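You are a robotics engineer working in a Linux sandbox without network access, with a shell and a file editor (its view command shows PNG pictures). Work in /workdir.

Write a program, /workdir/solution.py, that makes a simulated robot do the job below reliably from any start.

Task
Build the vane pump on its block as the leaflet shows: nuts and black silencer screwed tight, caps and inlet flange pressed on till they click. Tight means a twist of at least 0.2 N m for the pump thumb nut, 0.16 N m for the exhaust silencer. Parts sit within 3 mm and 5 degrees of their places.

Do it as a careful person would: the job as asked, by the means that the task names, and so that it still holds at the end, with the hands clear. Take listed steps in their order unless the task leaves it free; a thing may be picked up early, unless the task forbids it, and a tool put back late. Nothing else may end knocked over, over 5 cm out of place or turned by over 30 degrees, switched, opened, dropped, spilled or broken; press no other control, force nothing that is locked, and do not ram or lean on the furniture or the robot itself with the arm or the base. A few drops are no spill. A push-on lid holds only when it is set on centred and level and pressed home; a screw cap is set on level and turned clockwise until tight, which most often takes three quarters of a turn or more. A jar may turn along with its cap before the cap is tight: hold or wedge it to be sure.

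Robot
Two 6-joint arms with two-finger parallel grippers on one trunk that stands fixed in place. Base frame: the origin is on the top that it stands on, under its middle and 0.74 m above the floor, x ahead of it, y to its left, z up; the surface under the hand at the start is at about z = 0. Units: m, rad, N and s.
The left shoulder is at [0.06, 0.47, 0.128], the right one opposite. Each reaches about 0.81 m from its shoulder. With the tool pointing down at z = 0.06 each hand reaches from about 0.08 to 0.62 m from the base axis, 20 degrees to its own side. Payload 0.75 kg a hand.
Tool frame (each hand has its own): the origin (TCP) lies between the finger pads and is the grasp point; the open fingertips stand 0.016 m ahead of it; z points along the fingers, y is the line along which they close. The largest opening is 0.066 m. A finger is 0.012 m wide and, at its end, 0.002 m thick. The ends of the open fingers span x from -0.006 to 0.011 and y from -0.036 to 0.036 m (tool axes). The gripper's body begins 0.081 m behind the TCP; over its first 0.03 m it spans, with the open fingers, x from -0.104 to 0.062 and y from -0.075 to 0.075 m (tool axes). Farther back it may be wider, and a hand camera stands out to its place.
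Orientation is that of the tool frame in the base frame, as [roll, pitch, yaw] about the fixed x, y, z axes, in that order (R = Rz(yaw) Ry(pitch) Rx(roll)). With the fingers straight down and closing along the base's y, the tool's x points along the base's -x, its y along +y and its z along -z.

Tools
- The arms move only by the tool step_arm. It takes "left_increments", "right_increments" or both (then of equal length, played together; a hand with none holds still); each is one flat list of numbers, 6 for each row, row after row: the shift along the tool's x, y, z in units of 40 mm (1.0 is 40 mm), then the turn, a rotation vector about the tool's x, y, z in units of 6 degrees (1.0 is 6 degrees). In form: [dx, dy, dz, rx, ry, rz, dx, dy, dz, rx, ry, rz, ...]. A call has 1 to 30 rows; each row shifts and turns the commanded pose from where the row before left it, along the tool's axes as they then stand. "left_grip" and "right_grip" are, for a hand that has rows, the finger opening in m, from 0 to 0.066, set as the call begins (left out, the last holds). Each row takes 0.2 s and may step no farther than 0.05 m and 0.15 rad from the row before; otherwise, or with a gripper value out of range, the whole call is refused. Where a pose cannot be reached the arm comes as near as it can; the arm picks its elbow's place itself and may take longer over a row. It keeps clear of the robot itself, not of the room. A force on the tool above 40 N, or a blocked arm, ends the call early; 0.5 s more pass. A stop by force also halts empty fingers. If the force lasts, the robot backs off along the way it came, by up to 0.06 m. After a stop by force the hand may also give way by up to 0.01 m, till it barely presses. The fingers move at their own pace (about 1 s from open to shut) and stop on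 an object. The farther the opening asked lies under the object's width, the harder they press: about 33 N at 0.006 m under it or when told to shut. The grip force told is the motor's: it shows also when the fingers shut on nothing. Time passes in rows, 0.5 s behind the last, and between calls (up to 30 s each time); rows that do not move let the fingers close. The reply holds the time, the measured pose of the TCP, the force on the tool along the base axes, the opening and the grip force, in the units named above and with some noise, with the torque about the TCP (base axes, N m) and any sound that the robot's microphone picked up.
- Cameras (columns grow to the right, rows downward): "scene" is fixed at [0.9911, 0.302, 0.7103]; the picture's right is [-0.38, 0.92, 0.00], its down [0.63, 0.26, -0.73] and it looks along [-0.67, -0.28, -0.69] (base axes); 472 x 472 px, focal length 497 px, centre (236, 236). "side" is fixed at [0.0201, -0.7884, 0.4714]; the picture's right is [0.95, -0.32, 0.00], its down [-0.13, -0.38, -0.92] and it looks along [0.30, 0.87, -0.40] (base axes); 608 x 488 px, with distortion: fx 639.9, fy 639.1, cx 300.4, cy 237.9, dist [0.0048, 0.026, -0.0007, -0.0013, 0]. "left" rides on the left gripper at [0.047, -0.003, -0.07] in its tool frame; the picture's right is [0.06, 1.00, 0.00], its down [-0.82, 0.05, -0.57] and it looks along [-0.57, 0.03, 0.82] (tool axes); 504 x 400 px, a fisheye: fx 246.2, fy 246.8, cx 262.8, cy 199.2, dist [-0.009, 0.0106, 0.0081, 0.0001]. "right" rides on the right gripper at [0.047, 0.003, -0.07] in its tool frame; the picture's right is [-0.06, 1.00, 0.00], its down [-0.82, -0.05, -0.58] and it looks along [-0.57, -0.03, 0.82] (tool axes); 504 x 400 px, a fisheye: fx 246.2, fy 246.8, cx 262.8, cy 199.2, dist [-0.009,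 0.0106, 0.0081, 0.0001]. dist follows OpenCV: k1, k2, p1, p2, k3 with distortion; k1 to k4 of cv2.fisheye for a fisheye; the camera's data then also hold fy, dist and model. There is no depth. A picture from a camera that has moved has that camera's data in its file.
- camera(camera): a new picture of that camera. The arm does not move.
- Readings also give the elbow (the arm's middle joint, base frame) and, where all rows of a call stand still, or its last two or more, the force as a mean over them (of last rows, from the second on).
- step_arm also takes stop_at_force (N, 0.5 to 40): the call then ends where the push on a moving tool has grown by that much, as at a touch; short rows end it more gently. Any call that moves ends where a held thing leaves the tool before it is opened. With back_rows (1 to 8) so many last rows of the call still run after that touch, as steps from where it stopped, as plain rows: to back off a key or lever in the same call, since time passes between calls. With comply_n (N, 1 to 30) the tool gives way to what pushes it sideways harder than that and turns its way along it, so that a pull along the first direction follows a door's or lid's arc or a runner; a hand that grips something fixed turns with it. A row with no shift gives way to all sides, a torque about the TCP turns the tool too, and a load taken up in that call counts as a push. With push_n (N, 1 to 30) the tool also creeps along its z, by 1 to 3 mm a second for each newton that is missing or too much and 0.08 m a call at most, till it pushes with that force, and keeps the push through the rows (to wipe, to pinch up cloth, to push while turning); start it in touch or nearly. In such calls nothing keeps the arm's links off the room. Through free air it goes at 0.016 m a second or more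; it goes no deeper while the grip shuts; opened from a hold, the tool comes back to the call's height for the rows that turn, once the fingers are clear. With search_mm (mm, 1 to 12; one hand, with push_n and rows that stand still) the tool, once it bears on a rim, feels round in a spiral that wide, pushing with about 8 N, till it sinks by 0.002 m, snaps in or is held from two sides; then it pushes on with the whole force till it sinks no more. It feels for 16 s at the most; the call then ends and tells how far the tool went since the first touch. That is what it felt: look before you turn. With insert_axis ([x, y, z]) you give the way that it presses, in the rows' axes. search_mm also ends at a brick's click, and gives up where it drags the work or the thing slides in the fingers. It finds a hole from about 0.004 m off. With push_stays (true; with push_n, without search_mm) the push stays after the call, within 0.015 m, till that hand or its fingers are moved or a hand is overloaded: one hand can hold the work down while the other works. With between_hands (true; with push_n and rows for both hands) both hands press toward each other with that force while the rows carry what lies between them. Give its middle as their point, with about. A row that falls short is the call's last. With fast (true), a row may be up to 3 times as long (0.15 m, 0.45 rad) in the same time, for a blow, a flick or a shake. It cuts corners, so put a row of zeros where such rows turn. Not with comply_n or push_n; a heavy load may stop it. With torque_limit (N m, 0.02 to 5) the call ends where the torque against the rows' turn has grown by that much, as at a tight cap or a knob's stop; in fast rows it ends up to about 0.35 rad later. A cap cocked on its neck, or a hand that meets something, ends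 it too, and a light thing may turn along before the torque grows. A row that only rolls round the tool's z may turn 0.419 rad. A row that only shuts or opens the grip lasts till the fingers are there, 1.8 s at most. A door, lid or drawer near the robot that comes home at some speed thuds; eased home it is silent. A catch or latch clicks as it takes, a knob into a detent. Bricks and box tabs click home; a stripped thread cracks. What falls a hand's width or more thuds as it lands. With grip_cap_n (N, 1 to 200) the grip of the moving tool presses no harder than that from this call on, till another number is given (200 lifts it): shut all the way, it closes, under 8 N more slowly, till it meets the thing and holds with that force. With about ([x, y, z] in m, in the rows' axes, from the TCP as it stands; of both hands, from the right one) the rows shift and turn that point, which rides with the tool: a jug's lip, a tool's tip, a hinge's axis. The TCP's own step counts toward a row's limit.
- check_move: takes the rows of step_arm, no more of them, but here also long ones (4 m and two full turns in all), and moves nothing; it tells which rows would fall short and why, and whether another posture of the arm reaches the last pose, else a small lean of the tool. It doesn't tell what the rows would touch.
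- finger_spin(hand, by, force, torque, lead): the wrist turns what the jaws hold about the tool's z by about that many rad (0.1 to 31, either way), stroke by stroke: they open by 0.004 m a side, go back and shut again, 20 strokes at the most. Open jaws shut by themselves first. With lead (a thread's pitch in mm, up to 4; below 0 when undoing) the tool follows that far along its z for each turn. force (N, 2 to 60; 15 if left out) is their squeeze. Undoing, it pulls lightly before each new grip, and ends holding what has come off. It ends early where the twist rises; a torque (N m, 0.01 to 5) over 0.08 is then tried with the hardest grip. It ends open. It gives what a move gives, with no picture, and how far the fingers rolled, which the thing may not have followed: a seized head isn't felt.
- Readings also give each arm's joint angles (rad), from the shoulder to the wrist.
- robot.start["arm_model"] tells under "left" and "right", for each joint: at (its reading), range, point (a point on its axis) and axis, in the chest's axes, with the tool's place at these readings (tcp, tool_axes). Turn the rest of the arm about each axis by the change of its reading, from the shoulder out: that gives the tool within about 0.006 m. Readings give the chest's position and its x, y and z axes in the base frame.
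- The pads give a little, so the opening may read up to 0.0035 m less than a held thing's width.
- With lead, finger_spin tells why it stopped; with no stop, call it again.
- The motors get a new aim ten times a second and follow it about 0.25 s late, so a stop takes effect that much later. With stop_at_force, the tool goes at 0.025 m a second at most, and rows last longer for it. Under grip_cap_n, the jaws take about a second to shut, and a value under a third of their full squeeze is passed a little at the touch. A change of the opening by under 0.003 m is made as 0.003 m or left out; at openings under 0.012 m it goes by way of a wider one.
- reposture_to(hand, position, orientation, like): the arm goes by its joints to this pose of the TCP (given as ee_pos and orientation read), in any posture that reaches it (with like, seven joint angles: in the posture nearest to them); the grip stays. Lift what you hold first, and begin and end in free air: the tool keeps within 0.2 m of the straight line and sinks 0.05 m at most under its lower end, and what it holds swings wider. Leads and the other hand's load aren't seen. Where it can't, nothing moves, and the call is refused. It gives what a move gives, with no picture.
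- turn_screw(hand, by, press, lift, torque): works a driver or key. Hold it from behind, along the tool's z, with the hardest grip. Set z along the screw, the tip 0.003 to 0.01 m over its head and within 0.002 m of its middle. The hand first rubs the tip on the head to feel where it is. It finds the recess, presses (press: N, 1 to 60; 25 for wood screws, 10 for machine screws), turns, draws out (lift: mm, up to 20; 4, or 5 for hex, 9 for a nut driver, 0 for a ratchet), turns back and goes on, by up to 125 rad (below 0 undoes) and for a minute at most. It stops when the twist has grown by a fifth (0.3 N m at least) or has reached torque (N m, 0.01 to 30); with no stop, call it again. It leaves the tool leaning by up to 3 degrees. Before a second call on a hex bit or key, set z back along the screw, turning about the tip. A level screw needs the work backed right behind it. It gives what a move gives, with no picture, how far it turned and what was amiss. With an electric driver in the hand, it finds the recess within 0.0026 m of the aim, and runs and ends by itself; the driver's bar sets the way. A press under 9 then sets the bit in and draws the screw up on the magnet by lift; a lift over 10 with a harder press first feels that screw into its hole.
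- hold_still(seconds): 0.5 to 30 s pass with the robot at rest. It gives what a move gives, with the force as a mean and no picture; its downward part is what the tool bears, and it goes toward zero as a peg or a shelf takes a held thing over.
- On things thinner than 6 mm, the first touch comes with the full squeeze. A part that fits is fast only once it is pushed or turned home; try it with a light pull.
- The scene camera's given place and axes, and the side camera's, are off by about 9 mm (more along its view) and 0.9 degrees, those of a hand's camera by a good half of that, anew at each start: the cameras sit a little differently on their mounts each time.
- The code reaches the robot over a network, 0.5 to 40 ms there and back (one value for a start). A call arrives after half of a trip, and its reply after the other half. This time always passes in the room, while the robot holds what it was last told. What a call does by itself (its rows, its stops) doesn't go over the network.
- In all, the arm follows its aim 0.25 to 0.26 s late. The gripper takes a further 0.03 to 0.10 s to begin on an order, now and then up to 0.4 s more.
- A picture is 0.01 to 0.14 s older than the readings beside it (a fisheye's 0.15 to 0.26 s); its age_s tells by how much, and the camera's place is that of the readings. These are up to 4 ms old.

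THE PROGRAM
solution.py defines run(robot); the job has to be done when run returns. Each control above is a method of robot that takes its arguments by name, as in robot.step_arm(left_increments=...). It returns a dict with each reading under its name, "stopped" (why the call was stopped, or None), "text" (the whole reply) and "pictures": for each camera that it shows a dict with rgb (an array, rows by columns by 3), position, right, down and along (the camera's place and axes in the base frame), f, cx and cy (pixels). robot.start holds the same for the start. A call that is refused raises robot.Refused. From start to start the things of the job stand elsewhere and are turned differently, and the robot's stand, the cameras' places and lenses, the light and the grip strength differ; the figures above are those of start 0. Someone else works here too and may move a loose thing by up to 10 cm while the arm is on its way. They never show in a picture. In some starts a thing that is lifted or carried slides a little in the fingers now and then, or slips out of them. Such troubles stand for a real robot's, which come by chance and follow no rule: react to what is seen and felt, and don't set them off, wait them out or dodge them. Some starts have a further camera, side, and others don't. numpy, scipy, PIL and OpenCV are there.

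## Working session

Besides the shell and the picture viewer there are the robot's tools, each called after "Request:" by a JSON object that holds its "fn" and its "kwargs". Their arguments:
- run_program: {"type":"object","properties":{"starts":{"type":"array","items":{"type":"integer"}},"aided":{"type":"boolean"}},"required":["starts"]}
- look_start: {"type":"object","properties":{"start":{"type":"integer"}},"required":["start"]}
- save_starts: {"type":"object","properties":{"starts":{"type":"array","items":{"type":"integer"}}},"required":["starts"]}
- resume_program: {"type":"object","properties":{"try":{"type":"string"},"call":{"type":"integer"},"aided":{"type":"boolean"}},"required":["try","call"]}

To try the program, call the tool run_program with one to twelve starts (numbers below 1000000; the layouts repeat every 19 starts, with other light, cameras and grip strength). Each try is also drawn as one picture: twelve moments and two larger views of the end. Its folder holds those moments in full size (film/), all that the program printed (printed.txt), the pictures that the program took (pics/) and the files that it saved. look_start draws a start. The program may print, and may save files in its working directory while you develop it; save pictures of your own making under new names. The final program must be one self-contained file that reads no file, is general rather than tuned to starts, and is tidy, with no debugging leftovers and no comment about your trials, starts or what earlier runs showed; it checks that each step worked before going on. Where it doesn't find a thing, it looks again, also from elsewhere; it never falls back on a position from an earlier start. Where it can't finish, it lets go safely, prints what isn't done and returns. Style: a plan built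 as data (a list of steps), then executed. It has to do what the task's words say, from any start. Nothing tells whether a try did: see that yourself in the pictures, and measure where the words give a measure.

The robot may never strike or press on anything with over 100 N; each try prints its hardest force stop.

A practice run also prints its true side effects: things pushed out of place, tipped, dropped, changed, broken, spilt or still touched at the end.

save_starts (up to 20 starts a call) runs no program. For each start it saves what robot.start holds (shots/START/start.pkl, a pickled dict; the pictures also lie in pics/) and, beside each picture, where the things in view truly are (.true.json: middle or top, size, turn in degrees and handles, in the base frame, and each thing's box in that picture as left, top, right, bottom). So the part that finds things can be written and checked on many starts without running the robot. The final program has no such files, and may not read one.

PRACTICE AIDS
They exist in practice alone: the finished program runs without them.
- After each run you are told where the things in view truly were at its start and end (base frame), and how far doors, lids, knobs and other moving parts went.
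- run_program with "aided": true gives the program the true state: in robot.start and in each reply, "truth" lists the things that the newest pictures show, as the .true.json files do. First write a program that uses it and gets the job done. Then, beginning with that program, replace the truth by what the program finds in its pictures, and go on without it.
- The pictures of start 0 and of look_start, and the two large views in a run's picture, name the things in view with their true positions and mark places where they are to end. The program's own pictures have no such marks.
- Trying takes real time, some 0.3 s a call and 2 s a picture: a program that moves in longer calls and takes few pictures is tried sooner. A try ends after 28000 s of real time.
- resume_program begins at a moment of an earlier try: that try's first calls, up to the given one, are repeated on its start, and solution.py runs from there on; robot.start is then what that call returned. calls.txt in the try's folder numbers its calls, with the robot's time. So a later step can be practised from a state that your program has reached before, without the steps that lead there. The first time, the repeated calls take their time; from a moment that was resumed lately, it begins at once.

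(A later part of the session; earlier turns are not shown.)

View /workdir/runs/078_start363/film.png

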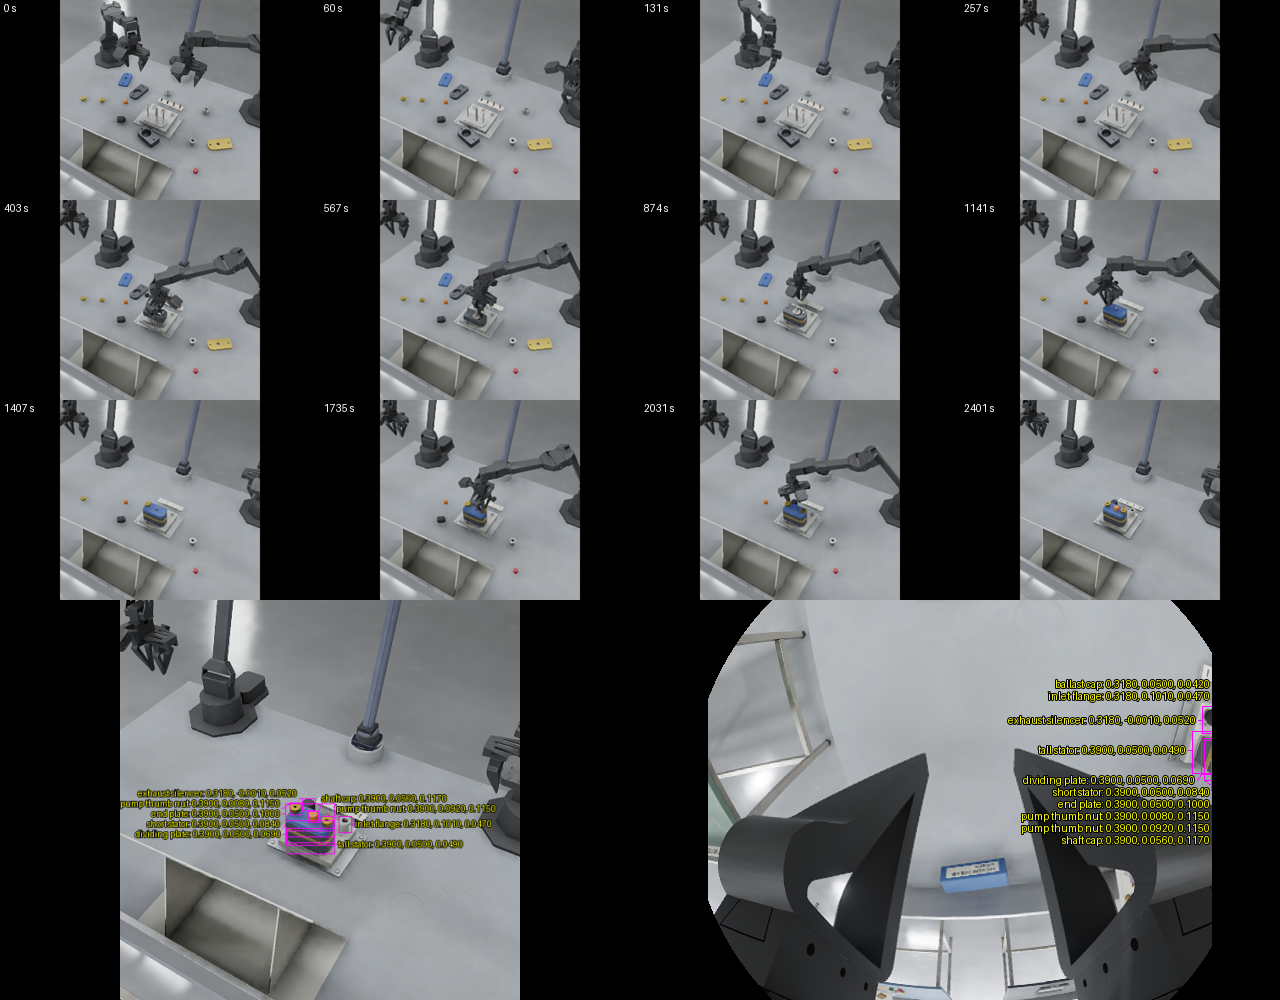

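Request:
{"fn": "run_program", "kwargs": {"starts": [364,365,366,367,368,369,370,371,372,373,374,375]}}

```text
start 364: the program ran to its end; ended at 2363 s after 1304 calls; force stops 0; side effects: none; picture: runs/079_start364/film.png
truly, at the start (base frame, m): tall rotor middle [0.387, -0.05, 0.015], turned 57.0 degrees; tall stator middle [0.188, 0.248, 0.015], turned 98.0 degrees; dividing plate middle [0.316, 0.224, 0.005], turned -87.0 degrees; short rotor middle [0.29, -0.113, 0.01], turned -161.0 degrees; short stator middle [0.128, -0.29, 0.01], turned -147.0 degrees; end plate middle [0.158, -0.164, 0.006], turned 17.0 degrees; brown vane middle [0.14, 0.104, 0.019], turned -90.0 degrees; brown vane middle [0.14, 0.068, 0.019], turned -90.0 degrees; black vane middle [0.14, 0.032, 0.014], turned -90.0 degrees; black vane middle [0.14, -0.004, 0.014], turned -90.0 degrees; pump thumb nut middle [0.307, -0.312, 0.009], turned 92.0 degrees; pump thumb nut middle [0.381, 0.143, 0.009], turned -89.0 degrees; shaft cap middle [0.331, -0.165, 0.009], turned -169.0 degrees; inlet flange middle [0.5, 0.322, 0.015], turned 78.0 degrees; ballast cap middle [0.357, 0.349, 0.009], turned -145.0 degrees; exhaust silencer middle [0.391, 0.067, 0.016], turned 178.0 degrees
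truly, at the end (base frame, m): tall rotor middle [0.29, 0.055, 0.049], turned 89.0 degrees; tall stator middle [0.29, 0.049, 0.049], turned -90.0 degrees; dividing plate middle [0.29, 0.05, 0.069], turned -90.0 degrees; short rotor middle [0.29, 0.056, 0.084], turned -91.0 degrees; short stator middle [0.29, 0.049, 0.084], turned -90.0 degrees; end plate middle [0.29, 0.05, 0.1], turned -90.0 degrees; brown vane middle [0.274, 0.056, 0.049], turned 90.0 degrees; brown vane middle [0.306, 0.056, 0.049], turned -91.0 degrees; black vane middle [0.304, 0.056, 0.084], turned -88.0 degrees; black vane middle [0.275, 0.056, 0.084], turned 90.0 degrees; pump thumb nut middle [0.29, 0.092, 0.115], turned -70.0 degrees; pump thumb nut middle [0.29, 0.008, 0.115], turned -22.0 degrees; shaft cap middle [0.29, 0.056, 0.117], turned -125.0 degrees; inlet flange middle [0.218, 0.101, 0.047], turned -17.0 degrees; ballast cap middle [0.218, 0.05, 0.041], turned 35.0 degrees; exhaust silencer middle [0.218, -0.001, 0.052], turned -19.0 degrees
stack the tall rotor: the tall rotor isn't in its place
The pump is built.

start 365: the program ran to its end; ended at 2134 s after 1187 calls; force stops 0; side effects: none; picture: runs/079_start365/film.png
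truly, at the start (base frame, m): tall rotor middle [0.341, 0.439, 0.015], turned 65.0 degrees; tall stator middle [0.059, 0.146, 0.015], turned 145.0 degrees; dividing plate middle [0.501, 0.431, 0.005], turned -137.0 degrees; short rotor middle [0.114, -0.02, 0.01], turned -89.0 degrees; short stator middle [0.307, -0.176, 0.01], turned -72.0 degrees; end plate middle [0.506, -0.215, 0.006], turned -65.0 degrees; brown vane middle [0.19, 0.154, 0.019], turned -90.0 degrees; brown vane middle [0.19, 0.118, 0.019], turned -90.0 degrees; black vane middle [0.19, 0.082, 0.014], turned -90.0 degrees; black vane middle [0.19, 0.046, 0.014], turned -90.0 degrees; pump thumb nut middle [0.448, 0.258, 0.009], turned 104.0 degrees; pump thumb nut middle [0.288, -0.064, 0.009], turned 72.0 degrees; shaft cap middle [0.395, -0.214, 0.009], turned -124.0 degrees; inlet flange middle [0.33, 0.284, 0.015], turned -82.0 degrees; ballast cap middle [0.116, 0.236, 0.009], turned 150.0 degrees; exhaust silencer middle [0.262, 0.264, 0.016], turned 44.0 degrees
truly, at the end (base frame, m): tall rotor middle [0.34, 0.105, 0.049], turned 90.0 degrees; tall stator middle [0.34, 0.1, 0.049], turned -90.0 degrees; dividing plate middle [0.34, 0.099, 0.069], turned -90.0 degrees; short rotor middle [0.34, 0.106, 0.084], turned -90.0 degrees; short stator middle [0.34, 0.1, 0.084], turned -90.0 degrees; end plate middle [0.34, 0.1, 0.1], turned -90.0 degrees; brown vane middle [0.325, 0.105, 0.049], turned 90.0 degrees; brown vane middle [0.354, 0.106, 0.049], turned -89.0 degrees; black vane middle [0.355, 0.106, 0.084], turned -90.0 degrees; black vane middle [0.325, 0.106, 0.084], turned 92.0 degrees; pump thumb nut middle [0.34, 0.142, 0.115], turned -134.0 degrees; pump thumb nut middle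 [0.34, 0.058, 0.115], turned -177.0 degrees; shaft cap middle [0.34, 0.106, 0.118], turned -106.0 degrees; inlet flange middle [0.268, 0.151, 0.047], turned -94.0 degrees; ballast cap middle [0.268, 0.1, 0.042], turned -134.0 degrees; exhaust silencer middle [0.268, 0.049, 0.052], turned 67.0 degrees
The pump is built.

start 366: the program ran to its end; ended at 4630 s after 1798 calls; force stops 0; side effects: none; picture: runs/079_start366/film.png
truly, at the start (base frame, m): tall rotor middle [0.061, 0.122, 0.015], turned 58.0 degrees; tall stator middle [0.082, 0.266, 0.015], turned 26.0 degrees; dividing plate middle [0.383, 0.378, 0.005], turned -37.0 degrees; short rotor middle [0.392, 0.028, 0.01], turned -84.0 degrees; short stator middle [0.159, -0.24, 0.01], turned 39.0 degrees; end plate middle [0.413, -0.385, 0.006], turned -33.0 degrees; brown vane middle [0.14, 0.054, 0.019], turned -90.0 degrees; brown vane middle [0.14, 0.018, 0.019], turned -90.0 degrees; black vane middle [0.14, -0.018, 0.014], turned -90.0 degrees; black vane middle [0.14, -0.054, 0.014], turned -90.0 degrees; pump thumb nut middle [0.275, 0.138, 0.009], turned 71.0 degrees; pump thumb nut middle [0.566, -0.164, 0.009], turned -97.0 degrees; shaft cap middle [0.141, -0.107, 0.009], turned 24.0 degrees; inlet flange middle [0.168, 0.13, 0.015], turned 170.0 degrees; ballast cap middle [0.316, -0.148, 0.009], turned 23.0 degrees; exhaust silencer middle [0.411, -0.167, 0.016], turned 81.0 degrees
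truly, at the end (base frame, m): tall rotor middle [0.29, 0.006, 0.049], turned 90.0 degrees; tall stator middle [0.29, 0.0, 0.049], turned -90.0 degrees; dividing plate middle [0.29, -0.001, 0.069], turned -90.0 degrees; short rotor middle [0.29, 0.006, 0.084], turned -89.0 degrees; short stator middle [0.29, 0.001, 0.084], turned -90.0 degrees; end plate middle [0.291, 0.0, 0.1], turned -90.0 degrees; brown vane middle [0.276, 0.006, 0.049], turned 90.0 degrees; brown vane middle [0.304, 0.005, 0.049], turned -90.0 degrees; black vane middle [0.274, 0.006, 0.084], turned -86.0 degrees; black vane middle [0.304, 0.007, 0.084], turned -88.0 degrees; pump thumb nut middle [0.283, 0.192, 0.009], turned -111.0 degrees; pump thumb nut middle [0.29, -0.042, 0.115], turned 166.0 degrees; shaft cap middle [0.141, -0.107, 0.009], turned 24.0 degrees; inlet flange middle [0.168, 0.13, 0.015], turned 170.0 degrees; ballast cap middle [0.316, -0.148, 0.009], turned 23.0 degrees; exhaust silencer middle [0.411, -0.167, 0.016], turned 81.0 degrees
slot the black vane: the black vane isn't in its place
slot the black vane: no hand can get at the black vane
screw the pump thumb nut: the pump thumb nut isn't between the fingers
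screw the pump thumb nut: no pump thumb nut was found
screw the pump thumb nut: no pump thumb nut was found
screw the pump thumb nut: no pump thumb nut was found
screw the pump thumb nut: no pump thumb nut was found
screw the pump thumb nut: no pump thumb nut was found
screw the pump thumb nut: no pump thumb nut was found
screw the pump thumb nut: no pump thumb nut was found
screw the pump thumb nut: no pump thumb nut was found
screw the pump thumb nut: no pump thumb nut was found
Stopped: screw the pump thumb nut failed 8 times
Not done: screw the pump thumb nut; screw the exhaust silencer; press the shaft cap; press the ballast cap; press the inlet flange

start 367: the program ran to its end; ended at 2328 s after 1289 calls; force stops 0; side effects: none; picture: runs/079_start367/film.png
truly, at the start (base frame, m): tall rotor middle [0.505, 0.303, 0.015], turned -35.0 degrees; tall stator middle [0.163, 0.299, 0.015], turned 162.0 degrees; dividing plate middle [0.329, 0.271, 0.005], turned -113.0 degrees; short rotor middle [0.298, -0.132, 0.01], turned 119.0 degrees; short stator middle [0.113, 0.038, 0.01], turned 106.0 degrees; end plate middle [0.123, -0.175, 0.006], turned 51.0 degrees; brown vane middle [0.19, 0.104, 0.019], turned -90.0 degrees; brown vane middle [0.19, 0.068, 0.019], turned -90.0 degrees; black vane middle [0.19, 0.032, 0.014], turned -90.0 degrees; black vane middle [0.19, -0.004, 0.014], turned -90.0 degrees; pump thumb nut middle [0.37, -0.121, 0.009], turned 90.0 degrees; pump thumb nut middle [0.282, -0.241, 0.009], turned -122.0 degrees; shaft cap middle [0.441, -0.245, 0.009], turned -29.0 degrees; inlet flange middle [0.472, 0.167, 0.015], turned -124.0 degrees; ballast cap middle [0.228, 0.099, 0.009], turned 38.0 degrees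; exhaust silencer middle [0.334, 0.424, 0.016], turned -99.0 degrees
truly, at the end (base frame, m): tall rotor middle [0.34, 0.056, 0.049], turned -89.0 degrees; tall stator middle [0.34, 0.05, 0.049], turned -90.0 degrees; dividing plate middle [0.34, 0.05, 0.069], turned -90.0 degrees; short rotor middle [0.34, 0.056, 0.084], turned 92.0 degrees; short stator middle [0.34, 0.05, 0.084], turned -90.0 degrees; end plate middle [0.34, 0.05, 0.1], turned -90.0 degrees; brown vane middle [0.326, 0.055, 0.049], turned 90.0 degrees; brown vane middle [0.354, 0.056, 0.049], turned -90.0 degrees; black vane middle [0.354, 0.056, 0.084], turned -89.0 degrees; black vane middle [0.326, 0.055, 0.084], turned 90.0 degrees; pump thumb nut middle [0.34, 0.008, 0.115], turned -140.0 degrees; pump thumb nut middle [0.34, 0.092, 0.115], turned -23.0 degrees; shaft cap middle [0.34, 0.056, 0.117], turned 17.0 degrees; inlet flange middle [0.268, 0.101, 0.047], turned -123.0 degrees; ballast cap middle [0.268, 0.05, 0.041], turned 9.0 degrees; exhaust silencer middle [0.268, -0.001, 0.052], turned 152.0 degrees
stack the tall rotor: the tall rotor isn't in its place
The pump is built.

start 368: the program ran to its end; ended at 2243 s after 1197 calls; force stops 3, the hardest at 40 N; side effects: none; picture: runs/079_start368/film.png
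truly, at the start (base frame, m): tall rotor middle [0.252, -0.106, 0.015], turned 23.0 degrees; tall stator middle [0.214, 0.329, 0.015], turned -10.0 degrees; dividing plate middle [0.263, 0.209, 0.005], turned -105.0 degrees; short rotor middle [0.352, -0.311, 0.01], turned 164.0 degrees; short stator middle [0.174, -0.233, 0.01], turned 2.0 degrees; end plate middle [0.495, -0.182, 0.006], turned -79.0 degrees; brown vane middle [0.24, 0.104, 0.019], turned -90.0 degrees; brown vane middle [0.24, 0.068, 0.019], turned -90.0 degrees; black vane middle [0.24, 0.032, 0.014], turned -90.0 degrees; black vane middle [0.24, -0.004, 0.014], turned -90.0 degrees; pump thumb nut middle [0.309, -0.064, 0.009], turned -109.0 degrees; pump thumb nut middle [0.337, -0.125, 0.009], turned -97.0 degrees; shaft cap middle [0.419, 0.192, 0.009], turned 170.0 degrees; inlet flange middle [0.432, 0.285, 0.015], turned -106.0 degrees; ballast cap middle [0.107, 0.08, 0.009], turned 138.0 degrees; exhaust silencer middle [0.46, 0.36, 0.016], turned -25.0 degrees
truly, at the end (base frame, m): tall rotor middle [0.39, 0.056, 0.049], turned 90.0 degrees; tall stator middle [0.39, 0.05, 0.049], turned -90.0 degrees; dividing plate middle [0.39, 0.05, 0.069], turned -90.0 degrees; short rotor middle [0.39, 0.056, 0.084], turned 92.0 degrees; short stator middle [0.39, 0.05, 0.084], turned -90.0 degrees; end plate middle [0.39, 0.05, 0.1], turned -90.0 degrees; brown vane middle [0.375, 0.056, 0.049], turned 90.0 degrees; brown vane middle [0.404, 0.056, 0.049], turned -89.0 degrees; black vane middle [0.405, 0.056, 0.084], turned -91.0 degrees; black vane middle [0.374, 0.056, 0.084], turned 94.0 degrees; pump thumb nut middle [0.39, 0.008, 0.115], turned 17.0 degrees; pump thumb nut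 middle [0.39, 0.092, 0.115], turned 55.0 degrees; shaft cap middle [0.39, 0.056, 0.117], turned 139.0 degrees; inlet flange middle [0.318, 0.101, 0.047], turned -121.0 degrees; ballast cap middle [0.318, 0.05, 0.041], turned -132.0 degrees; exhaust silencer middle [0.318, -0.001, 0.052], turned -4.0 degrees
The pump is built.

start 369: the program ran to its end; ended at 2479 s after 1339 calls; force stops 2, the hardest at 40 N; side effects: none; picture: runs/079_start369/film.png
truly, at the start (base frame, m): tall rotor middle [0.159, 0.133, 0.015], turned 172.0 degrees; tall stator middle [0.18, 0.353, 0.015], turned 22.0 degrees; dividing plate middle [0.408, 0.345, 0.005], turned 58.0 degrees; short rotor middle [0.241, -0.283, 0.01], turned -71.0 degrees; short stator middle [0.302, -0.136, 0.01], turned -68.0 degrees; end plate middle [0.428, -0.225, 0.006], turned 107.0 degrees; brown vane middle [0.24, 0.104, 0.019], turned -90.0 degrees; brown vane middle [0.24, 0.068, 0.019], turned -90.0 degrees; black vane middle [0.24, 0.032, 0.014], turned -90.0 degrees; black vane middle [0.24, -0.004, 0.014], turned -90.0 degrees; pump thumb nut middle [0.508, -0.004, 0.009], turned -135.0 degrees; pump thumb nut middle [0.504, -0.149, 0.009], turned 134.0 degrees; shaft cap middle [0.425, -0.115, 0.009], turned 68.0 degrees; inlet flange middle [0.382, 0.241, 0.015], turned -49.0 degrees; ballast cap middle [0.281, 0.249, 0.009], turned -171.0 degrees; exhaust silencer middle [0.502, 0.217, 0.016], turned 49.0 degrees
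truly, at the end (base frame, m): tall rotor middle [0.39, 0.056, 0.049], turned -89.0 degrees; tall stator middle [0.39, 0.05, 0.049], turned -90.0 degrees; dividing plate middle [0.39, 0.05, 0.069], turned -90.0 degrees; short rotor middle [0.39, 0.056, 0.084], turned -90.0 degrees; short stator middle [0.391, 0.05, 0.084], turned -90.0 degrees; end plate middle [0.39, 0.05, 0.1], turned -90.0 degrees; brown vane middle [0.376, 0.055, 0.049], turned 91.0 degrees; brown vane middle [0.405, 0.056, 0.049], turned -90.0 degrees; black vane middle [0.405, 0.056, 0.084], turned -90.0 degrees; black vane middle [0.376, 0.055, 0.084], turned 90.0 degrees; pump thumb nut middle [0.39, 0.092, 0.115], turned 145.0 degrees; pump thumb nut middle [0.39, 0.008, 0.115], turned 155.0 degrees; shaft cap middle [0.39, 0.056, 0.117], turned 83.0 degrees; inlet flange middle [0.318, 0.101, 0.047], turned -49.0 degrees; ballast cap middle [0.318, 0.05, 0.042], turned 23.0 degrees; exhaust silencer middle [0.318, -0.001, 0.052], turned 11.0 degrees
The pump is built.

start 370: the program ran to its end; ended at 2344 s after 1262 calls; force stops 0; side effects: none; picture: runs/079_start370/film.png
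truly, at the start (base frame, m): tall rotor middle [0.389, 0.095, 0.015], turned -93.0 degrees; tall stator middle [0.241, 0.212, 0.015], turned 32.0 degrees; dividing plate middle [0.417, 0.247, 0.005], turned 95.0 degrees; short rotor middle [0.223, -0.197, 0.01], turned 82.0 degrees; short stator middle [0.3, -0.416, 0.01], turned -158.0 degrees; end plate middle [0.273, -0.304, 0.006], turned 29.0 degrees; brown vane middle [0.24, 0.004, 0.019], turned -90.0 degrees; brown vane middle [0.24, -0.032, 0.019], turned -90.0 degrees; black vane middle [0.24, -0.068, 0.014], turned -90.0 degrees; black vane middle [0.24, -0.104, 0.014], turned -90.0 degrees; pump thumb nut middle [0.422, -0.183, 0.009], turned 62.0 degrees; pump thumb nut middle [0.556, -0.37, 0.009], turned 178.0 degrees; shaft cap middle [0.166, -0.066, 0.009], turned 111.0 degrees; inlet flange middle [0.465, 0.09, 0.015], turned -138.0 degrees; ballast cap middle [0.083, -0.013, 0.009], turned -153.0 degrees; exhaust silencer middle [0.503, -0.033, 0.016], turned -155.0 degrees
truly, at the end (base frame, m): tall rotor middle [0.39, -0.044, 0.049], turned -90.0 degrees; tall stator middle [0.39, -0.051, 0.049], turned -90.0 degrees; dividing plate middle [0.39, -0.051, 0.069], turned -90.0 degrees; short rotor middle [0.39, -0.044, 0.084], turned 89.0 degrees; short stator middle [0.39, -0.05, 0.084], turned -90.0 degrees; end plate middle [0.39, -0.05, 0.1], turned -90.0 degrees; brown vane middle [0.376, -0.044, 0.049], turned 90.0 degrees; brown vane middle [0.404, -0.044, 0.049], turned -90.0 degrees; black vane middle [0.404, -0.044, 0.084], turned -92.0 degrees; black vane middle [0.376, -0.044, 0.084], turned 90.0 degrees; pump thumb nut middle [0.39, -0.092, 0.115], turned -94.0 degrees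; pump thumb nut middle [0.39, -0.008, 0.115], turned -20.0 degrees; shaft cap middle [0.39, -0.044, 0.117], turned 127.0 degrees; inlet flange middle [0.318, 0.001, 0.047], turned -138.0 degrees; ballast cap middle [0.318, -0.05, 0.041], turned -92.0 degrees; exhaust silencer middle [0.318, -0.101, 0.052], turned -23.0 degrees
The pump is built.

start 371: the program ran to its end; ended at 2042 s after 1147 calls; force stops 0; side effects: none; picture: runs/079_start371/film.png
truly, at the start (base frame, m): tall rotor middle [0.518, 0.284, 0.015], turned 57.0 degrees; tall stator middle [0.156, 0.145, 0.015], turned 119.0 degrees; dividing plate middle [0.31, 0.18, 0.005], turned -36.0 degrees; short rotor middle [0.102, -0.282, 0.01], turned -114.0 degrees; short stator middle [0.227, -0.384, 0.01], turned 93.0 degrees; end plate middle [0.42, -0.317, 0.006], turned -118.0 degrees; brown vane middle [0.19, -0.046, 0.019], turned -90.0 degrees; brown vane middle [0.19, -0.082, 0.019], turned -90.0 degrees; black vane middle [0.19, -0.118, 0.014], turned -90.0 degrees; black vane middle [0.19, -0.154, 0.014], turned -90.0 degrees; pump thumb nut middle [0.339, -0.481, 0.009], turned 49.0 degrees; pump thumb nut middle [0.436, -0.193, 0.009], turned -150.0 degrees; shaft cap middle [0.447, -0.028, 0.009], turned 155.0 degrees; inlet flange middle [0.26, 0.077, 0.015], turned 90.0 degrees; ballast cap middle [0.441, -0.093, 0.009], turned 150.0 degrees; exhaust silencer middle [0.266, 0.046, 0.016], turned 100.0 degrees
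truly, at the end (base frame, m): tall rotor middle [0.34, -0.094, 0.049], turned 89.0 degrees; tall stator middle [0.34, -0.101, 0.049], turned -90.0 degrees; dividing plate middle [0.34, -0.101, 0.069], turned -90.0 degrees; short rotor middle [0.34, -0.094, 0.084], turned -90.0 degrees; short stator middle [0.34, -0.1, 0.084], turned -90.0 degrees; end plate middle [0.34, -0.1, 0.1], turned -90.0 degrees; brown vane middle [0.326, -0.094, 0.049], turned 89.0 degrees; brown vane middle [0.355, -0.094, 0.049], turned -92.0 degrees; black vane middle [0.355, -0.094, 0.084], turned -90.0 degrees; black vane middle [0.326, -0.094, 0.084], turned 89.0 degrees; pump thumb nut middle [0.34, -0.058, 0.115], turned -129.0 degrees; pump thumb nut middle [0.34, -0.142, 0.115], turned -10.0 degrees; shaft cap middle [0.34, -0.094, 0.118], turned -161.0 degrees; inlet flange middle [0.268, -0.049, 0.047], turned 105.0 degrees; ballast cap middle [0.268, -0.1, 0.042], turned -28.0 degrees; exhaust silencer middle [0.268, -0.151, 0.052], turned -170.0 degrees
The pump is built.

start 372: the program ran to its end; ended at 2253 s after 1236 calls; force stops 0; side effects: none; picture: runs/079_start372/film.png
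truly, at the start (base frame, m): tall rotor middle [0.077, -0.203, 0.015], turned 140.0 degrees; tall stator middle [0.169, 0.248, 0.015], turned 2.0 degrees; dividing plate middle [0.45, 0.233, 0.005], turned -90.0 degrees; short rotor middle [0.519, -0.137, 0.01], turned -47.0 degrees; short stator middle [0.211, -0.382, 0.01], turned 100.0 degrees; end plate middle [0.434, -0.253, 0.006], turned 180.0 degrees; brown vane middle [0.24, 0.004, 0.019], turned -90.0 degrees; brown vane middle [0.24, -0.032, 0.019], turned -90.0 degrees; black vane middle [0.24, -0.068, 0.014], turned -90.0 degrees; black vane middle [0.24, -0.104, 0.014], turned -90.0 degrees; pump thumb nut middle [0.304, -0.308, 0.009], turned 135.0 degrees; pump thumb nut middle [0.481, -0.013, 0.009], turned 138.0 degrees; shaft cap middle [0.406, -0.489, 0.009], turned 116.0 degrees; inlet flange middle [0.337, 0.254, 0.015], turned 114.0 degrees; ballast cap middle [0.326, 0.103, 0.009], turned -141.0 degrees; exhaust silencer middle [0.165, 0.03, 0.016], turned -124.0 degrees
truly, at the end (base frame, m): tall rotor middle [0.39, -0.044, 0.049], turned 90.0 degrees; tall stator middle [0.39, -0.051, 0.049], turned -90.0 degrees; dividing plate middle [0.39, -0.05, 0.069], turned -90.0 degrees; short rotor middle [0.39, -0.044, 0.084], turned -91.0 degrees; short stator middle [0.39, -0.05, 0.084], turned -90.0 degrees; end plate middle [0.39, -0.05, 0.1], turned -90.0 degrees; brown vane middle [0.376, -0.044, 0.049], turned 90.0 degrees; brown vane middle [0.405, -0.044, 0.049], turned -90.0 degrees; black vane middle [0.405, -0.044, 0.084], turned -90.0 degrees; black vane middle [0.376, -0.045, 0.084], turned 90.0 degrees; pump thumb nut middle [0.39, -0.092, 0.115], turned -96.0 degrees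; pump thumb nut middle [0.39, -0.008, 0.115], turned 79.0 degrees; shaft cap middle [0.39, -0.044, 0.118], turned -154.0 degrees; inlet flange middle [0.318, 0.001, 0.047], turned 99.0 degrees; ballast cap middle [0.318, -0.05, 0.042], turned 40.0 degrees; exhaust silencer middle [0.318, -0.101, 0.052], turned -157.0 degrees
The pump is built.

start 373: the program ran to its end; ended at 2113 s after 1179 calls; force stops 0; side effects: none; picture: runs/079_start373/film.png
truly, at the start (base frame, m): tall rotor middle [0.331, 0.254, 0.015], turned -161.0 degrees; tall stator middle [0.15, 0.324, 0.015], turned 48.0 degrees; dividing plate middle [0.485, 0.464, 0.005], turned -89.0 degrees; short rotor middle [0.264, 0.226, 0.01], turned -67.0 degrees; short stator middle [0.426, -0.234, 0.01], turned 150.0 degrees; end plate middle [0.269, -0.113, 0.006], turned 80.0 degrees; brown vane middle [0.14, 0.154, 0.019], turned -90.0 degrees; brown vane middle [0.14, 0.118, 0.019], turned -90.0 degrees; black vane middle [0.14, 0.082, 0.014], turned -90.0 degrees; black vane middle [0.14, 0.046, 0.014], turned -90.0 degrees; pump thumb nut middle [0.387, -0.006, 0.009], turned -120.0 degrees; pump thumb nut middle [0.146, -0.055, 0.009], turned -75.0 degrees; shaft cap middle [0.348, -0.069, 0.009], turned 93.0 degrees; inlet flange middle [0.394, 0.166, 0.015], turned -128.0 degrees; ballast cap middle [0.099, 0.209, 0.009], turned -15.0 degrees; exhaust silencer middle [0.253, 0.368, 0.016], turned 161.0 degrees
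truly, at the end (base frame, m): tall rotor middle [0.29, 0.106, 0.049], turned -90.0 degrees; tall stator middle [0.29, 0.099, 0.049], turned -90.0 degrees; dividing plate middle [0.29, 0.1, 0.069], turned -90.0 degrees; short rotor middle [0.29, 0.106, 0.084], turned -90.0 degrees; short stator middle [0.291, 0.1, 0.084], turned -90.0 degrees; end plate middle [0.29, 0.1, 0.1], turned -90.0 degrees; brown vane middle [0.275, 0.106, 0.049], turned 89.0 degrees; brown vane middle [0.305, 0.106, 0.049], turned -91.0 degrees; black vane middle [0.304, 0.106, 0.084], turned -91.0 degrees; black vane middle [0.275, 0.106, 0.084], turned 90.0 degrees; pump thumb nut middle [0.29, 0.058, 0.115], turned -4.0 degrees; pump thumb nut middle [0.29, 0.142, 0.115], turned 52.0 degrees; shaft cap middle [0.29, 0.106, 0.117], turned 66.0 degrees; inlet flange middle [0.218, 0.151, 0.047], turned -158.0 degrees; ballast cap middle [0.218, 0.1, 0.041], turned -151.0 degrees; exhaust silencer middle [0.218, 0.049, 0.052], turned 38.0 degrees
stack the tall stator: the left arm was stopped: out of reach
The pump is built.

start 374: the program ran to its end; ended at 2273 s after 1217 calls; force stops 0; side effects: none; picture: runs/079_start374/film.png
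truly, at the start (base frame, m): tall rotor middle [0.107, -0.009, 0.015], turned 123.0 degrees; tall stator middle [0.253, 0.204, 0.015], turned 77.0 degrees; dividing plate middle [0.21, 0.327, 0.005], turned 165.0 degrees; short rotor middle [0.374, -0.363, 0.01], turned 0.0 degrees; short stator middle [0.479, -0.305, 0.01], turned 84.0 degrees; end plate middle [0.3, -0.221, 0.006], turned -82.0 degrees; brown vane middle [0.19, 0.054, 0.019], turned -90.0 degrees; brown vane middle [0.19, 0.018, 0.019], turned -90.0 degrees; black vane middle [0.19, -0.018, 0.014], turned -90.0 degrees; black vane middle [0.19, -0.054, 0.014], turned -90.0 degrees; pump thumb nut middle [0.47, -0.144, 0.009], turned 164.0 degrees; pump thumb nut middle [0.08, -0.166, 0.009], turned -30.0 degrees; shaft cap middle [0.194, -0.255, 0.009], turned 153.0 degrees; inlet flange middle [0.398, 0.168, 0.015], turned 30.0 degrees; ballast cap middle [0.067, 0.095, 0.009], turned -36.0 degrees; exhaust silencer middle [0.446, -0.08, 0.016], turned 158.0 degrees
truly, at the end (base frame, m): tall rotor middle [0.34, 0.006, 0.049], turned 89.0 degrees; tall stator middle [0.34, 0.0, 0.049], turned -90.0 degrees; dividing plate middle [0.341, 0.0, 0.069], turned -90.0 degrees; short rotor middle [0.34, 0.006, 0.084], turned 88.0 degrees; short stator middle [0.34, -0.001, 0.084], turned -90.0 degrees; end plate middle [0.34, 0.0, 0.1], turned -90.0 degrees; brown vane middle [0.326, 0.006, 0.049], turned 90.0 degrees; brown vane middle [0.354, 0.007, 0.049], turned -89.0 degrees; black vane middle [0.354, 0.006, 0.084], turned -90.0 degrees; black vane middle [0.326, 0.006, 0.084], turned 88.0 degrees; pump thumb nut middle [0.34, -0.042, 0.115], turned -70.0 degrees; pump thumb nut middle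 [0.34, 0.042, 0.115], turned 155.0 degrees; shaft cap middle [0.34, 0.006, 0.117], turned -176.0 degrees; inlet flange middle [0.268, 0.051, 0.047], turned 30.0 degrees; ballast cap middle [0.268, 0.0, 0.041], turned 100.0 degrees; exhaust silencer middle [0.268, -0.051, 0.052], turned 34.0 degrees
stack the short rotor: the short rotor isn't between the fingers
The pump is built.

start 375: the program ran to its end; ended at 2188 s after 1194 calls; force stops 0; side effects: none; picture: runs/079_start375/film.png
truly, at the start (base frame, m): tall rotor middle [0.182, 0.197, 0.015], turned -130.0 degrees; tall stator middle [0.019, 0.214, 0.015], turned 81.0 degrees; dividing plate middle [0.237, 0.328, 0.005], turned 75.0 degrees; short rotor middle [0.33, -0.029, 0.01], turned -118.0 degrees; short stator middle [0.021, -0.131, 0.01], turned -3.0 degrees; end plate middle [0.158, -0.247, 0.006], turned -2.0 degrees; brown vane middle [0.09, 0.054, 0.019], turned -90.0 degrees; brown vane middle [0.09, 0.018, 0.019], turned -90.0 degrees; black vane middle [0.09, -0.018, 0.014], turned -90.0 degrees; black vane middle [0.09, -0.054, 0.014], turned -90.0 degrees; pump thumb nut middle [0.325, -0.233, 0.009], turned -97.0 degrees; pump thumb nut middle [0.195, -0.365, 0.009], turned 96.0 degrees; shaft cap middle [0.383, -0.28, 0.009], turned -30.0 degrees; inlet flange middle [0.336, 0.05, 0.015], turned -46.0 degrees; ballast cap middle [0.399, 0.342, 0.009], turned -103.0 degrees; exhaust silencer middle [0.329, -0.152, 0.016], turned 32.0 degrees
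truly, at the end (base frame, m): tall rotor middle [0.24, 0.006, 0.049], turned -90.0 degrees; tall stator middle [0.24, -0.001, 0.049], turned -90.0 degrees; dividing plate middle [0.24, 0.0, 0.069], turned -90.0 degrees; short rotor middle [0.24, 0.006, 0.084], turned -90.0 degrees; short stator middle [0.24, -0.001, 0.084], turned -90.0 degrees; end plate middle [0.24, -0.001, 0.1], turned -90.0 degrees; brown vane middle [0.254, 0.006, 0.049], turned -89.0 degrees; brown vane middle [0.226, 0.006, 0.049], turned 90.0 degrees; black vane middle [0.226, 0.006, 0.084], turned 90.0 degrees; pump thumb nut middle [0.24, -0.042, 0.115], turned 47.0 degrees; pump thumb nut middle [0.24, 0.042, 0.115], turned -96.0 degrees; shaft cap middle [0.24, 0.006, 0.117], turned 1.0 degrees; inlet flange middle [0.168, 0.051, 0.047], turned -151.0 degrees; ballast cap middle [0.168, 0.0, 0.041], turned 63.0 degrees; exhaust silencer middle [0.168, -0.051, 0.052], turned -23.0 degrees; vacuum grease carton middle [0.56, -0.52, 0.023], turned -81.0 degrees
The pump is built.
```

```bash
cd /workdir; cp solution.py /tmp/clean_079.py; cat src/f_bench.py | grep -v "#DEV"; grep -n "NUT" src/c_parts.py; grep -n "def tint_fits" -A22 src/*.py | cut -d- -f3-
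```

```text
class Thing:
    """Something of a kind that stands at T, or is held there with a grip."""

    def __init__(self, kind, T, grip=None):
        self.kind, self.T, self.grip = kind, T, grip

    def middle(self):
        return apply(self.T, self.kind.solid.middle)


def tint_fits(view, kind, T, height=0):
    """Whether the picture has the kind's colour where such a thing, from this height up, would stand."""
    points = apply(T, kind.solid.points[kind.solid.points[:, 2] >= height])
    points = points[view.sees(points, 0)]
    if len(points) < 3:
        return False
    mask = np.zeros(view.rgb.shape[:2], np.uint8)
    cv2.fillConvexPoly(mask, cv2.convexHull(view.project(points).round().astype(np.int32)), 1)
    inner = cv2.erode(mask, np.ones((3, 3), np.uint8))
    around = cv2.dilate(mask, np.ones((21, 21), np.uint8)) > cv2.dilate(mask, np.ones((7, 7), np.uint8))
    own, table = (np.percentile(view.image[where], share, 0) + 10
                  for where, share in (((inner if inner.any() else mask) > 0, 50), (around, 60)))
    red, green, blue = np.log(own / table)
    tint = np.array([red - green, blue - green, (red + green + blue) / 3])
    return (tint > kind.tint[0]).all() and (tint < kind.tint[1]).all()


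def weigh(views, kind, T, along, up, tilt, turn):
    """Fit a part to all views at once. Each view scores on its own, as its camera may be a little off."""
    T = fit_shape(views, kind.shape, T, table_spread(T, along, up, tilt, turn), (8, 5, 3, 2)).T
    doubt = table_spread(T, 0.0012, 0.0006, 0.005, 0.01)
    fits = [fit_shape([view], kind.shape, T, doubt, (2, 2)) for view in views[:5]]
    return Fit(T, np.mean([fit.score for fit in fits]), sum(fit.support for fit in fits))


def merit(fit):
    return fit.score ** 3 * fit.support


class Bench:
    """What is known of the table: fixtures, loose parts, and parts that are built in."""

    def __init__(self, block):
        self.block = Thing(BLOCK, block)
        self.fixtures = [self.block, Thing(BACK_WALL, block), Thing(GREASE_BOX, block), Thing(TRUNK, np.eye(4)),
                         *[Thing(ARM_FOOT, shift(SHOULDER[0], side * SHOULDER[1])) for side in (1, -1)]]
        self.loose = [Thing(kind, block @ shift(RACK_X * MM, y * MM, RACK_FOOT * MM)) for kind, y in RACKED]
        self.built, self.ruled_out = [], []

    def things(self, but=None):
        return [thing for thing in self.fixtures + self.loose + self.built if thing is not but]

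    def build_in(self, part):
        """Plates and stators become part of the block's shape, which then has more edges to go by."""
        if part.kind.period > np.pi:
            T = inv(self.block.T) @ part.T
            self.block.kind = Kind("block", self.block.kind.shape + [prism.placed(T) for prism in part.kind.shape])
        else:
            self.built.append(part)

    def room(self, solid, T, but=None):
        """The least gap between a solid at T and the things on the table."""
        back = inv(T)
        return min(solid.apart(thing.kind.solid, back @ thing.T) for thing in self.things(but))

    def taken(self, points, but=None):
        return any(thing.kind.solid.distance(apply(inv(thing.T), points)) < 0 for thing in self.things(but))

    def floor(self, point):
        """The height of what lies under a point: the table, the rack or the block."""
        local = apply(inv(self.block.T), point)
        return max([0, *(prism.z1 for prism in self.block.kind.shape if prism.solid and prism.z1 < local[2] + 0.003
                         and (Prism.DIRECTIONS @ local[:2] < prism.support).all())])

    def screened(self, view, kind, T, but=None):
        """The view, knowing of the things that may hide something of this kind at T."""
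        view, eye = copy.copy(view), view.T[:3, 3]
        way = apply(T, kind.solid.middle) - eye
        for thing in self.things(but):
            share = np.clip((thing.middle() - eye) @ way / (way @ way), 0, 1)
            if norm(eye + share * way - thing.middle()) < thing.kind.solid.radius + share * kind.solid.radius:
                view.screens = view.screens + bodies(thing.kind.shape, thing.T)
        return view

    def showing(self, views, kind, T, but=None):
        """The views, nearest first, in which most of such a thing would show."""
        near = sorted((view for view in views if norm(view.T[:3, 3] - T[:3, 3]) < SIGHT),
                      key=lambda view: norm(view.T[:3, 3] - T[:3, 3]))
        screened = (self.screened(view, kind, T, but) for view in near)
        return [view for view in screened if Edges(view, kind.shape, T, 1).share > 0.6]

    def judge(self, views, kind, T, leaning):
        """How well the views bear out a thing of this kind near T: its height, colour and edges."""
        views = self.showing(views, kind, T)[:8]
        free = weigh(views, kind, T, 0.01, 0.01, 0.2 if leaning else 0.005, 0.06) if views else None
        if (not views or abs(free.T[2, 3] - T[2, 3]) > (0.02 if leaning else 0.006)
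                or self.taken(apply(free.T, [kind.solid.middle]))
                or np.mean([tint_fits(view, kind, free.T) for view in views[:4]]) < 0.5):
            return Fit(T)
        if not leaning:
            free.T = fit_shape(views, kind.shape, T, table_spread(T, 0.01, 0.0005, 0.005, 0.06), (3, 2), free.T).T
        return free

    def lifted(self, view, kind, T, highest):
        """T, slid toward the camera till it lies on the known things and not in them; None if that is too far."""
        ray = view.T[:3, 3] - T[:3, 3]
        places = (shift(*ray * rise / ray[2]) @ T for rise in np.arange(0, highest + MM, 0.003))
        return next((T for T in places if self.room(kind.solid, T) > (-0.003 if highest else -0.008)), None)

    def candidates(self, view, kind, rest, highest, leaning):
        """Places in a view that look like a part lying this way, on the table or on something low."""
        if view.chart is None:
            foot = view.on_level(view.centre - (0, 0.3 * view.focal[1]), 0)
            view.chart = Chart(view, view.T[:3, 3] + np.clip(foot - view.T[:3, 3], -0.2, 0.2),
                               np.clip(2 * view.T[2, 3], 0.3, 0.7), np.clip(view.T[2, 3] / 150, 0.001, 0.0022))
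        upright = abs(rest[2, 2]) > 0.9
        turns = [0, 180] if kind.period > np.pi else [0] if upright else [0, 90, 180, 270]
        doubts = (0.005, 0.005, 0.2, 0.15) if leaning else (0.005, 0.001, 0.005, 0.15)
        matches = view.chart.matches(kind.shape, rest, kind.period if upright else 2 * np.pi, 40)
        places = (self.lifted(view, kind, T, highest) for _, T in matches
                  if self.floor(Thing(kind, T).middle()) > lowest(kind.solid, T) - MM and tint_fits(view, kind, T))
        places = (T for T in places if T is not None and self.showing([view], kind, T)
                  and not any(thing.kind is kind and norm(thing.middle() - Thing(kind, T).middle()) < 0.012
                              for thing in self.ruled_out))
        for place in islice(places, 6 if highest else 4):
            seen = self.screened(view, kind, place)
            for turn in (turn_z(turn * DEG) for turn in turns):
                T = place @ (turn if leaning else inv(rest) @ turn @ rest)
                fit = fit_shape([seen], kind.shape, T, table_spread(T, *doubts), (7, 4, 2))
                if fit.score > 0.4 and tint_fits(seen, kind, fit.T):
                    yield fit.T

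    def search(self, views, kind, fallen=False):
        """The best fit of a further part of this kind. A fallen one may lie any way, also on the pump."""
        best = Fit(None)
        levels = (0, self.floor(apply(self.block.T, (PAD_X * MM, -0.03, 1))))
        ways = [(shift(z=level) @ rest, False) for level in levels for rest in kind.rests]
        ways += [(rest, True) for rest in kind.leans]
        for view, (rest, leaning) in product(views, ways if fallen else ways[:1]):
            fits = [self.judge(views, kind, T, leaning)
                    for T in self.candidates(view, kind, rest, 0.04 * fallen, leaning)]
            best = max([best, *(fit for fit in fits if fit.score > (0.42 if fallen else 0.5))], key=merit)
            if best.score > 0.68:
                break
        return best

    def identify(self, views, part):
        """How a part lies, from close views: of all ways to rest on a level, else at any height and slant."""
        kind, middle = part.kind, part.middle()
        views = [self.screened(view, kind, part.T, part) for view in views]
        ways = [turn_z(yaw) @ rest for rest in kind.rests
                for yaw in np.arange(0, (kind.period or 0.1) if abs(rest[2, 2]) > 0.9 else 6.28, 20 * DEG)]
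        best = max((weigh(views, kind, shift(*middle[:2], level) @ T, 0.005, 0.0006, 0.005, 0.2)
                    for T in ways for level in {0, self.floor(middle)}), key=merit)
        if best.score < 0.72:
            ways = [shift(*middle - apply(T, kind.solid.middle)) @ T for T in ways] + [part.T, part.T @ turn_z(np.pi)]
            free = max((weigh(views, kind, T, 0.005, 0.005, 0.25, 0.2) for T in ways), key=merit)
            best = free if merit(free) > 1.5 * merit(best) else best
        return best

    def find_leaflet(self, views):
        """Fit the leaflet's stand, which faces the robot from behind the block."""
        views = sorted(views, key=lambda view: -view.sees(apply(self.block.T @ shift(0.2), LEAFLET.solid.points)).sum())
        guesses = [self.block.T @ shift(0.21, y) for y in np.arange(-0.2, 0.21, 0.025)]
        fits = [fit_shape(views[:5], LEAFLET.shape, T, table_spread(T, 0.03, 0.001, 0.003, 0.08), (20, 12, 6, 3))
                for T in guesses]
        self.fixtures.append(Thing(LEAFLET, max(fits, key=lambda fit: fit.support).T))
116:NUT = Kind("pump thumb nut", [Prism(circle(12.5), 8.2, 18), Prism(circle(7), 0, 8.2, "bs"),
126:SCATTERED = [TALL_STATOR, SHORT_STATOR, DIVIDING_PLATE, END_PLATE, *ROTORS, SILENCER, FLANGE, NUT, NUT,
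src/f_bench.py:13:def tint_fits(view, kind, T, height=0):
    """Whether the picture has the kind's colour where such a thing, from this height up, would stand."""
    points = apply(T, kind.solid.points[kind.solid.points[:, 2] >= height])
    points = points[view.sees(points, 0)]
    if len(points) < 3:
        return False
    mask = np.zeros(view.rgb.shape[:2], np.uint8)
    cv2.fillConvexPoly(mask, cv2.convexHull(view.project(points).round().astype(np.int32)), 1)
    inner = cv2.erode(mask, np.ones((3, 3), np.uint8))
    around = cv2.dilate(mask, np.ones((21, 21), np.uint8)) > cv2.dilate(mask, np.ones((7, 7), np.uint8))
    own, table = (np.percentile(view.image[where], share, 0) + 10
                  for where, share in (((inner if inner.any() else mask) > 0, 50), (around, 60)))
    red, green, blue = np.log(own / table)
    tint = np.array([red - green, blue - green, (red + green + blue) / 3])
    return (tint > kind.tint[0]).all() and (tint < kind.tint[1]).all()


def weigh(views, kind, T, along, up, tilt, turn):
    """Fit a part to all views at once. Each view scores on its own, as its camera may be a little off."""
    T = fit_shape(views, kind.shape, T, table_spread(T, along, up, tilt, turn), (8, 5, 3, 2)).T
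    doubt = table_spread(T, 0.0012, 0.0006, 0.005, 0.01)
    fits = [fit_shape([view], kind.shape, T, doubt, (2, 2)) for view in views[:5]]
    return Fit(T, np.mean([fit.score for fit in fits]), sum(fit.support for fit in fits))
```

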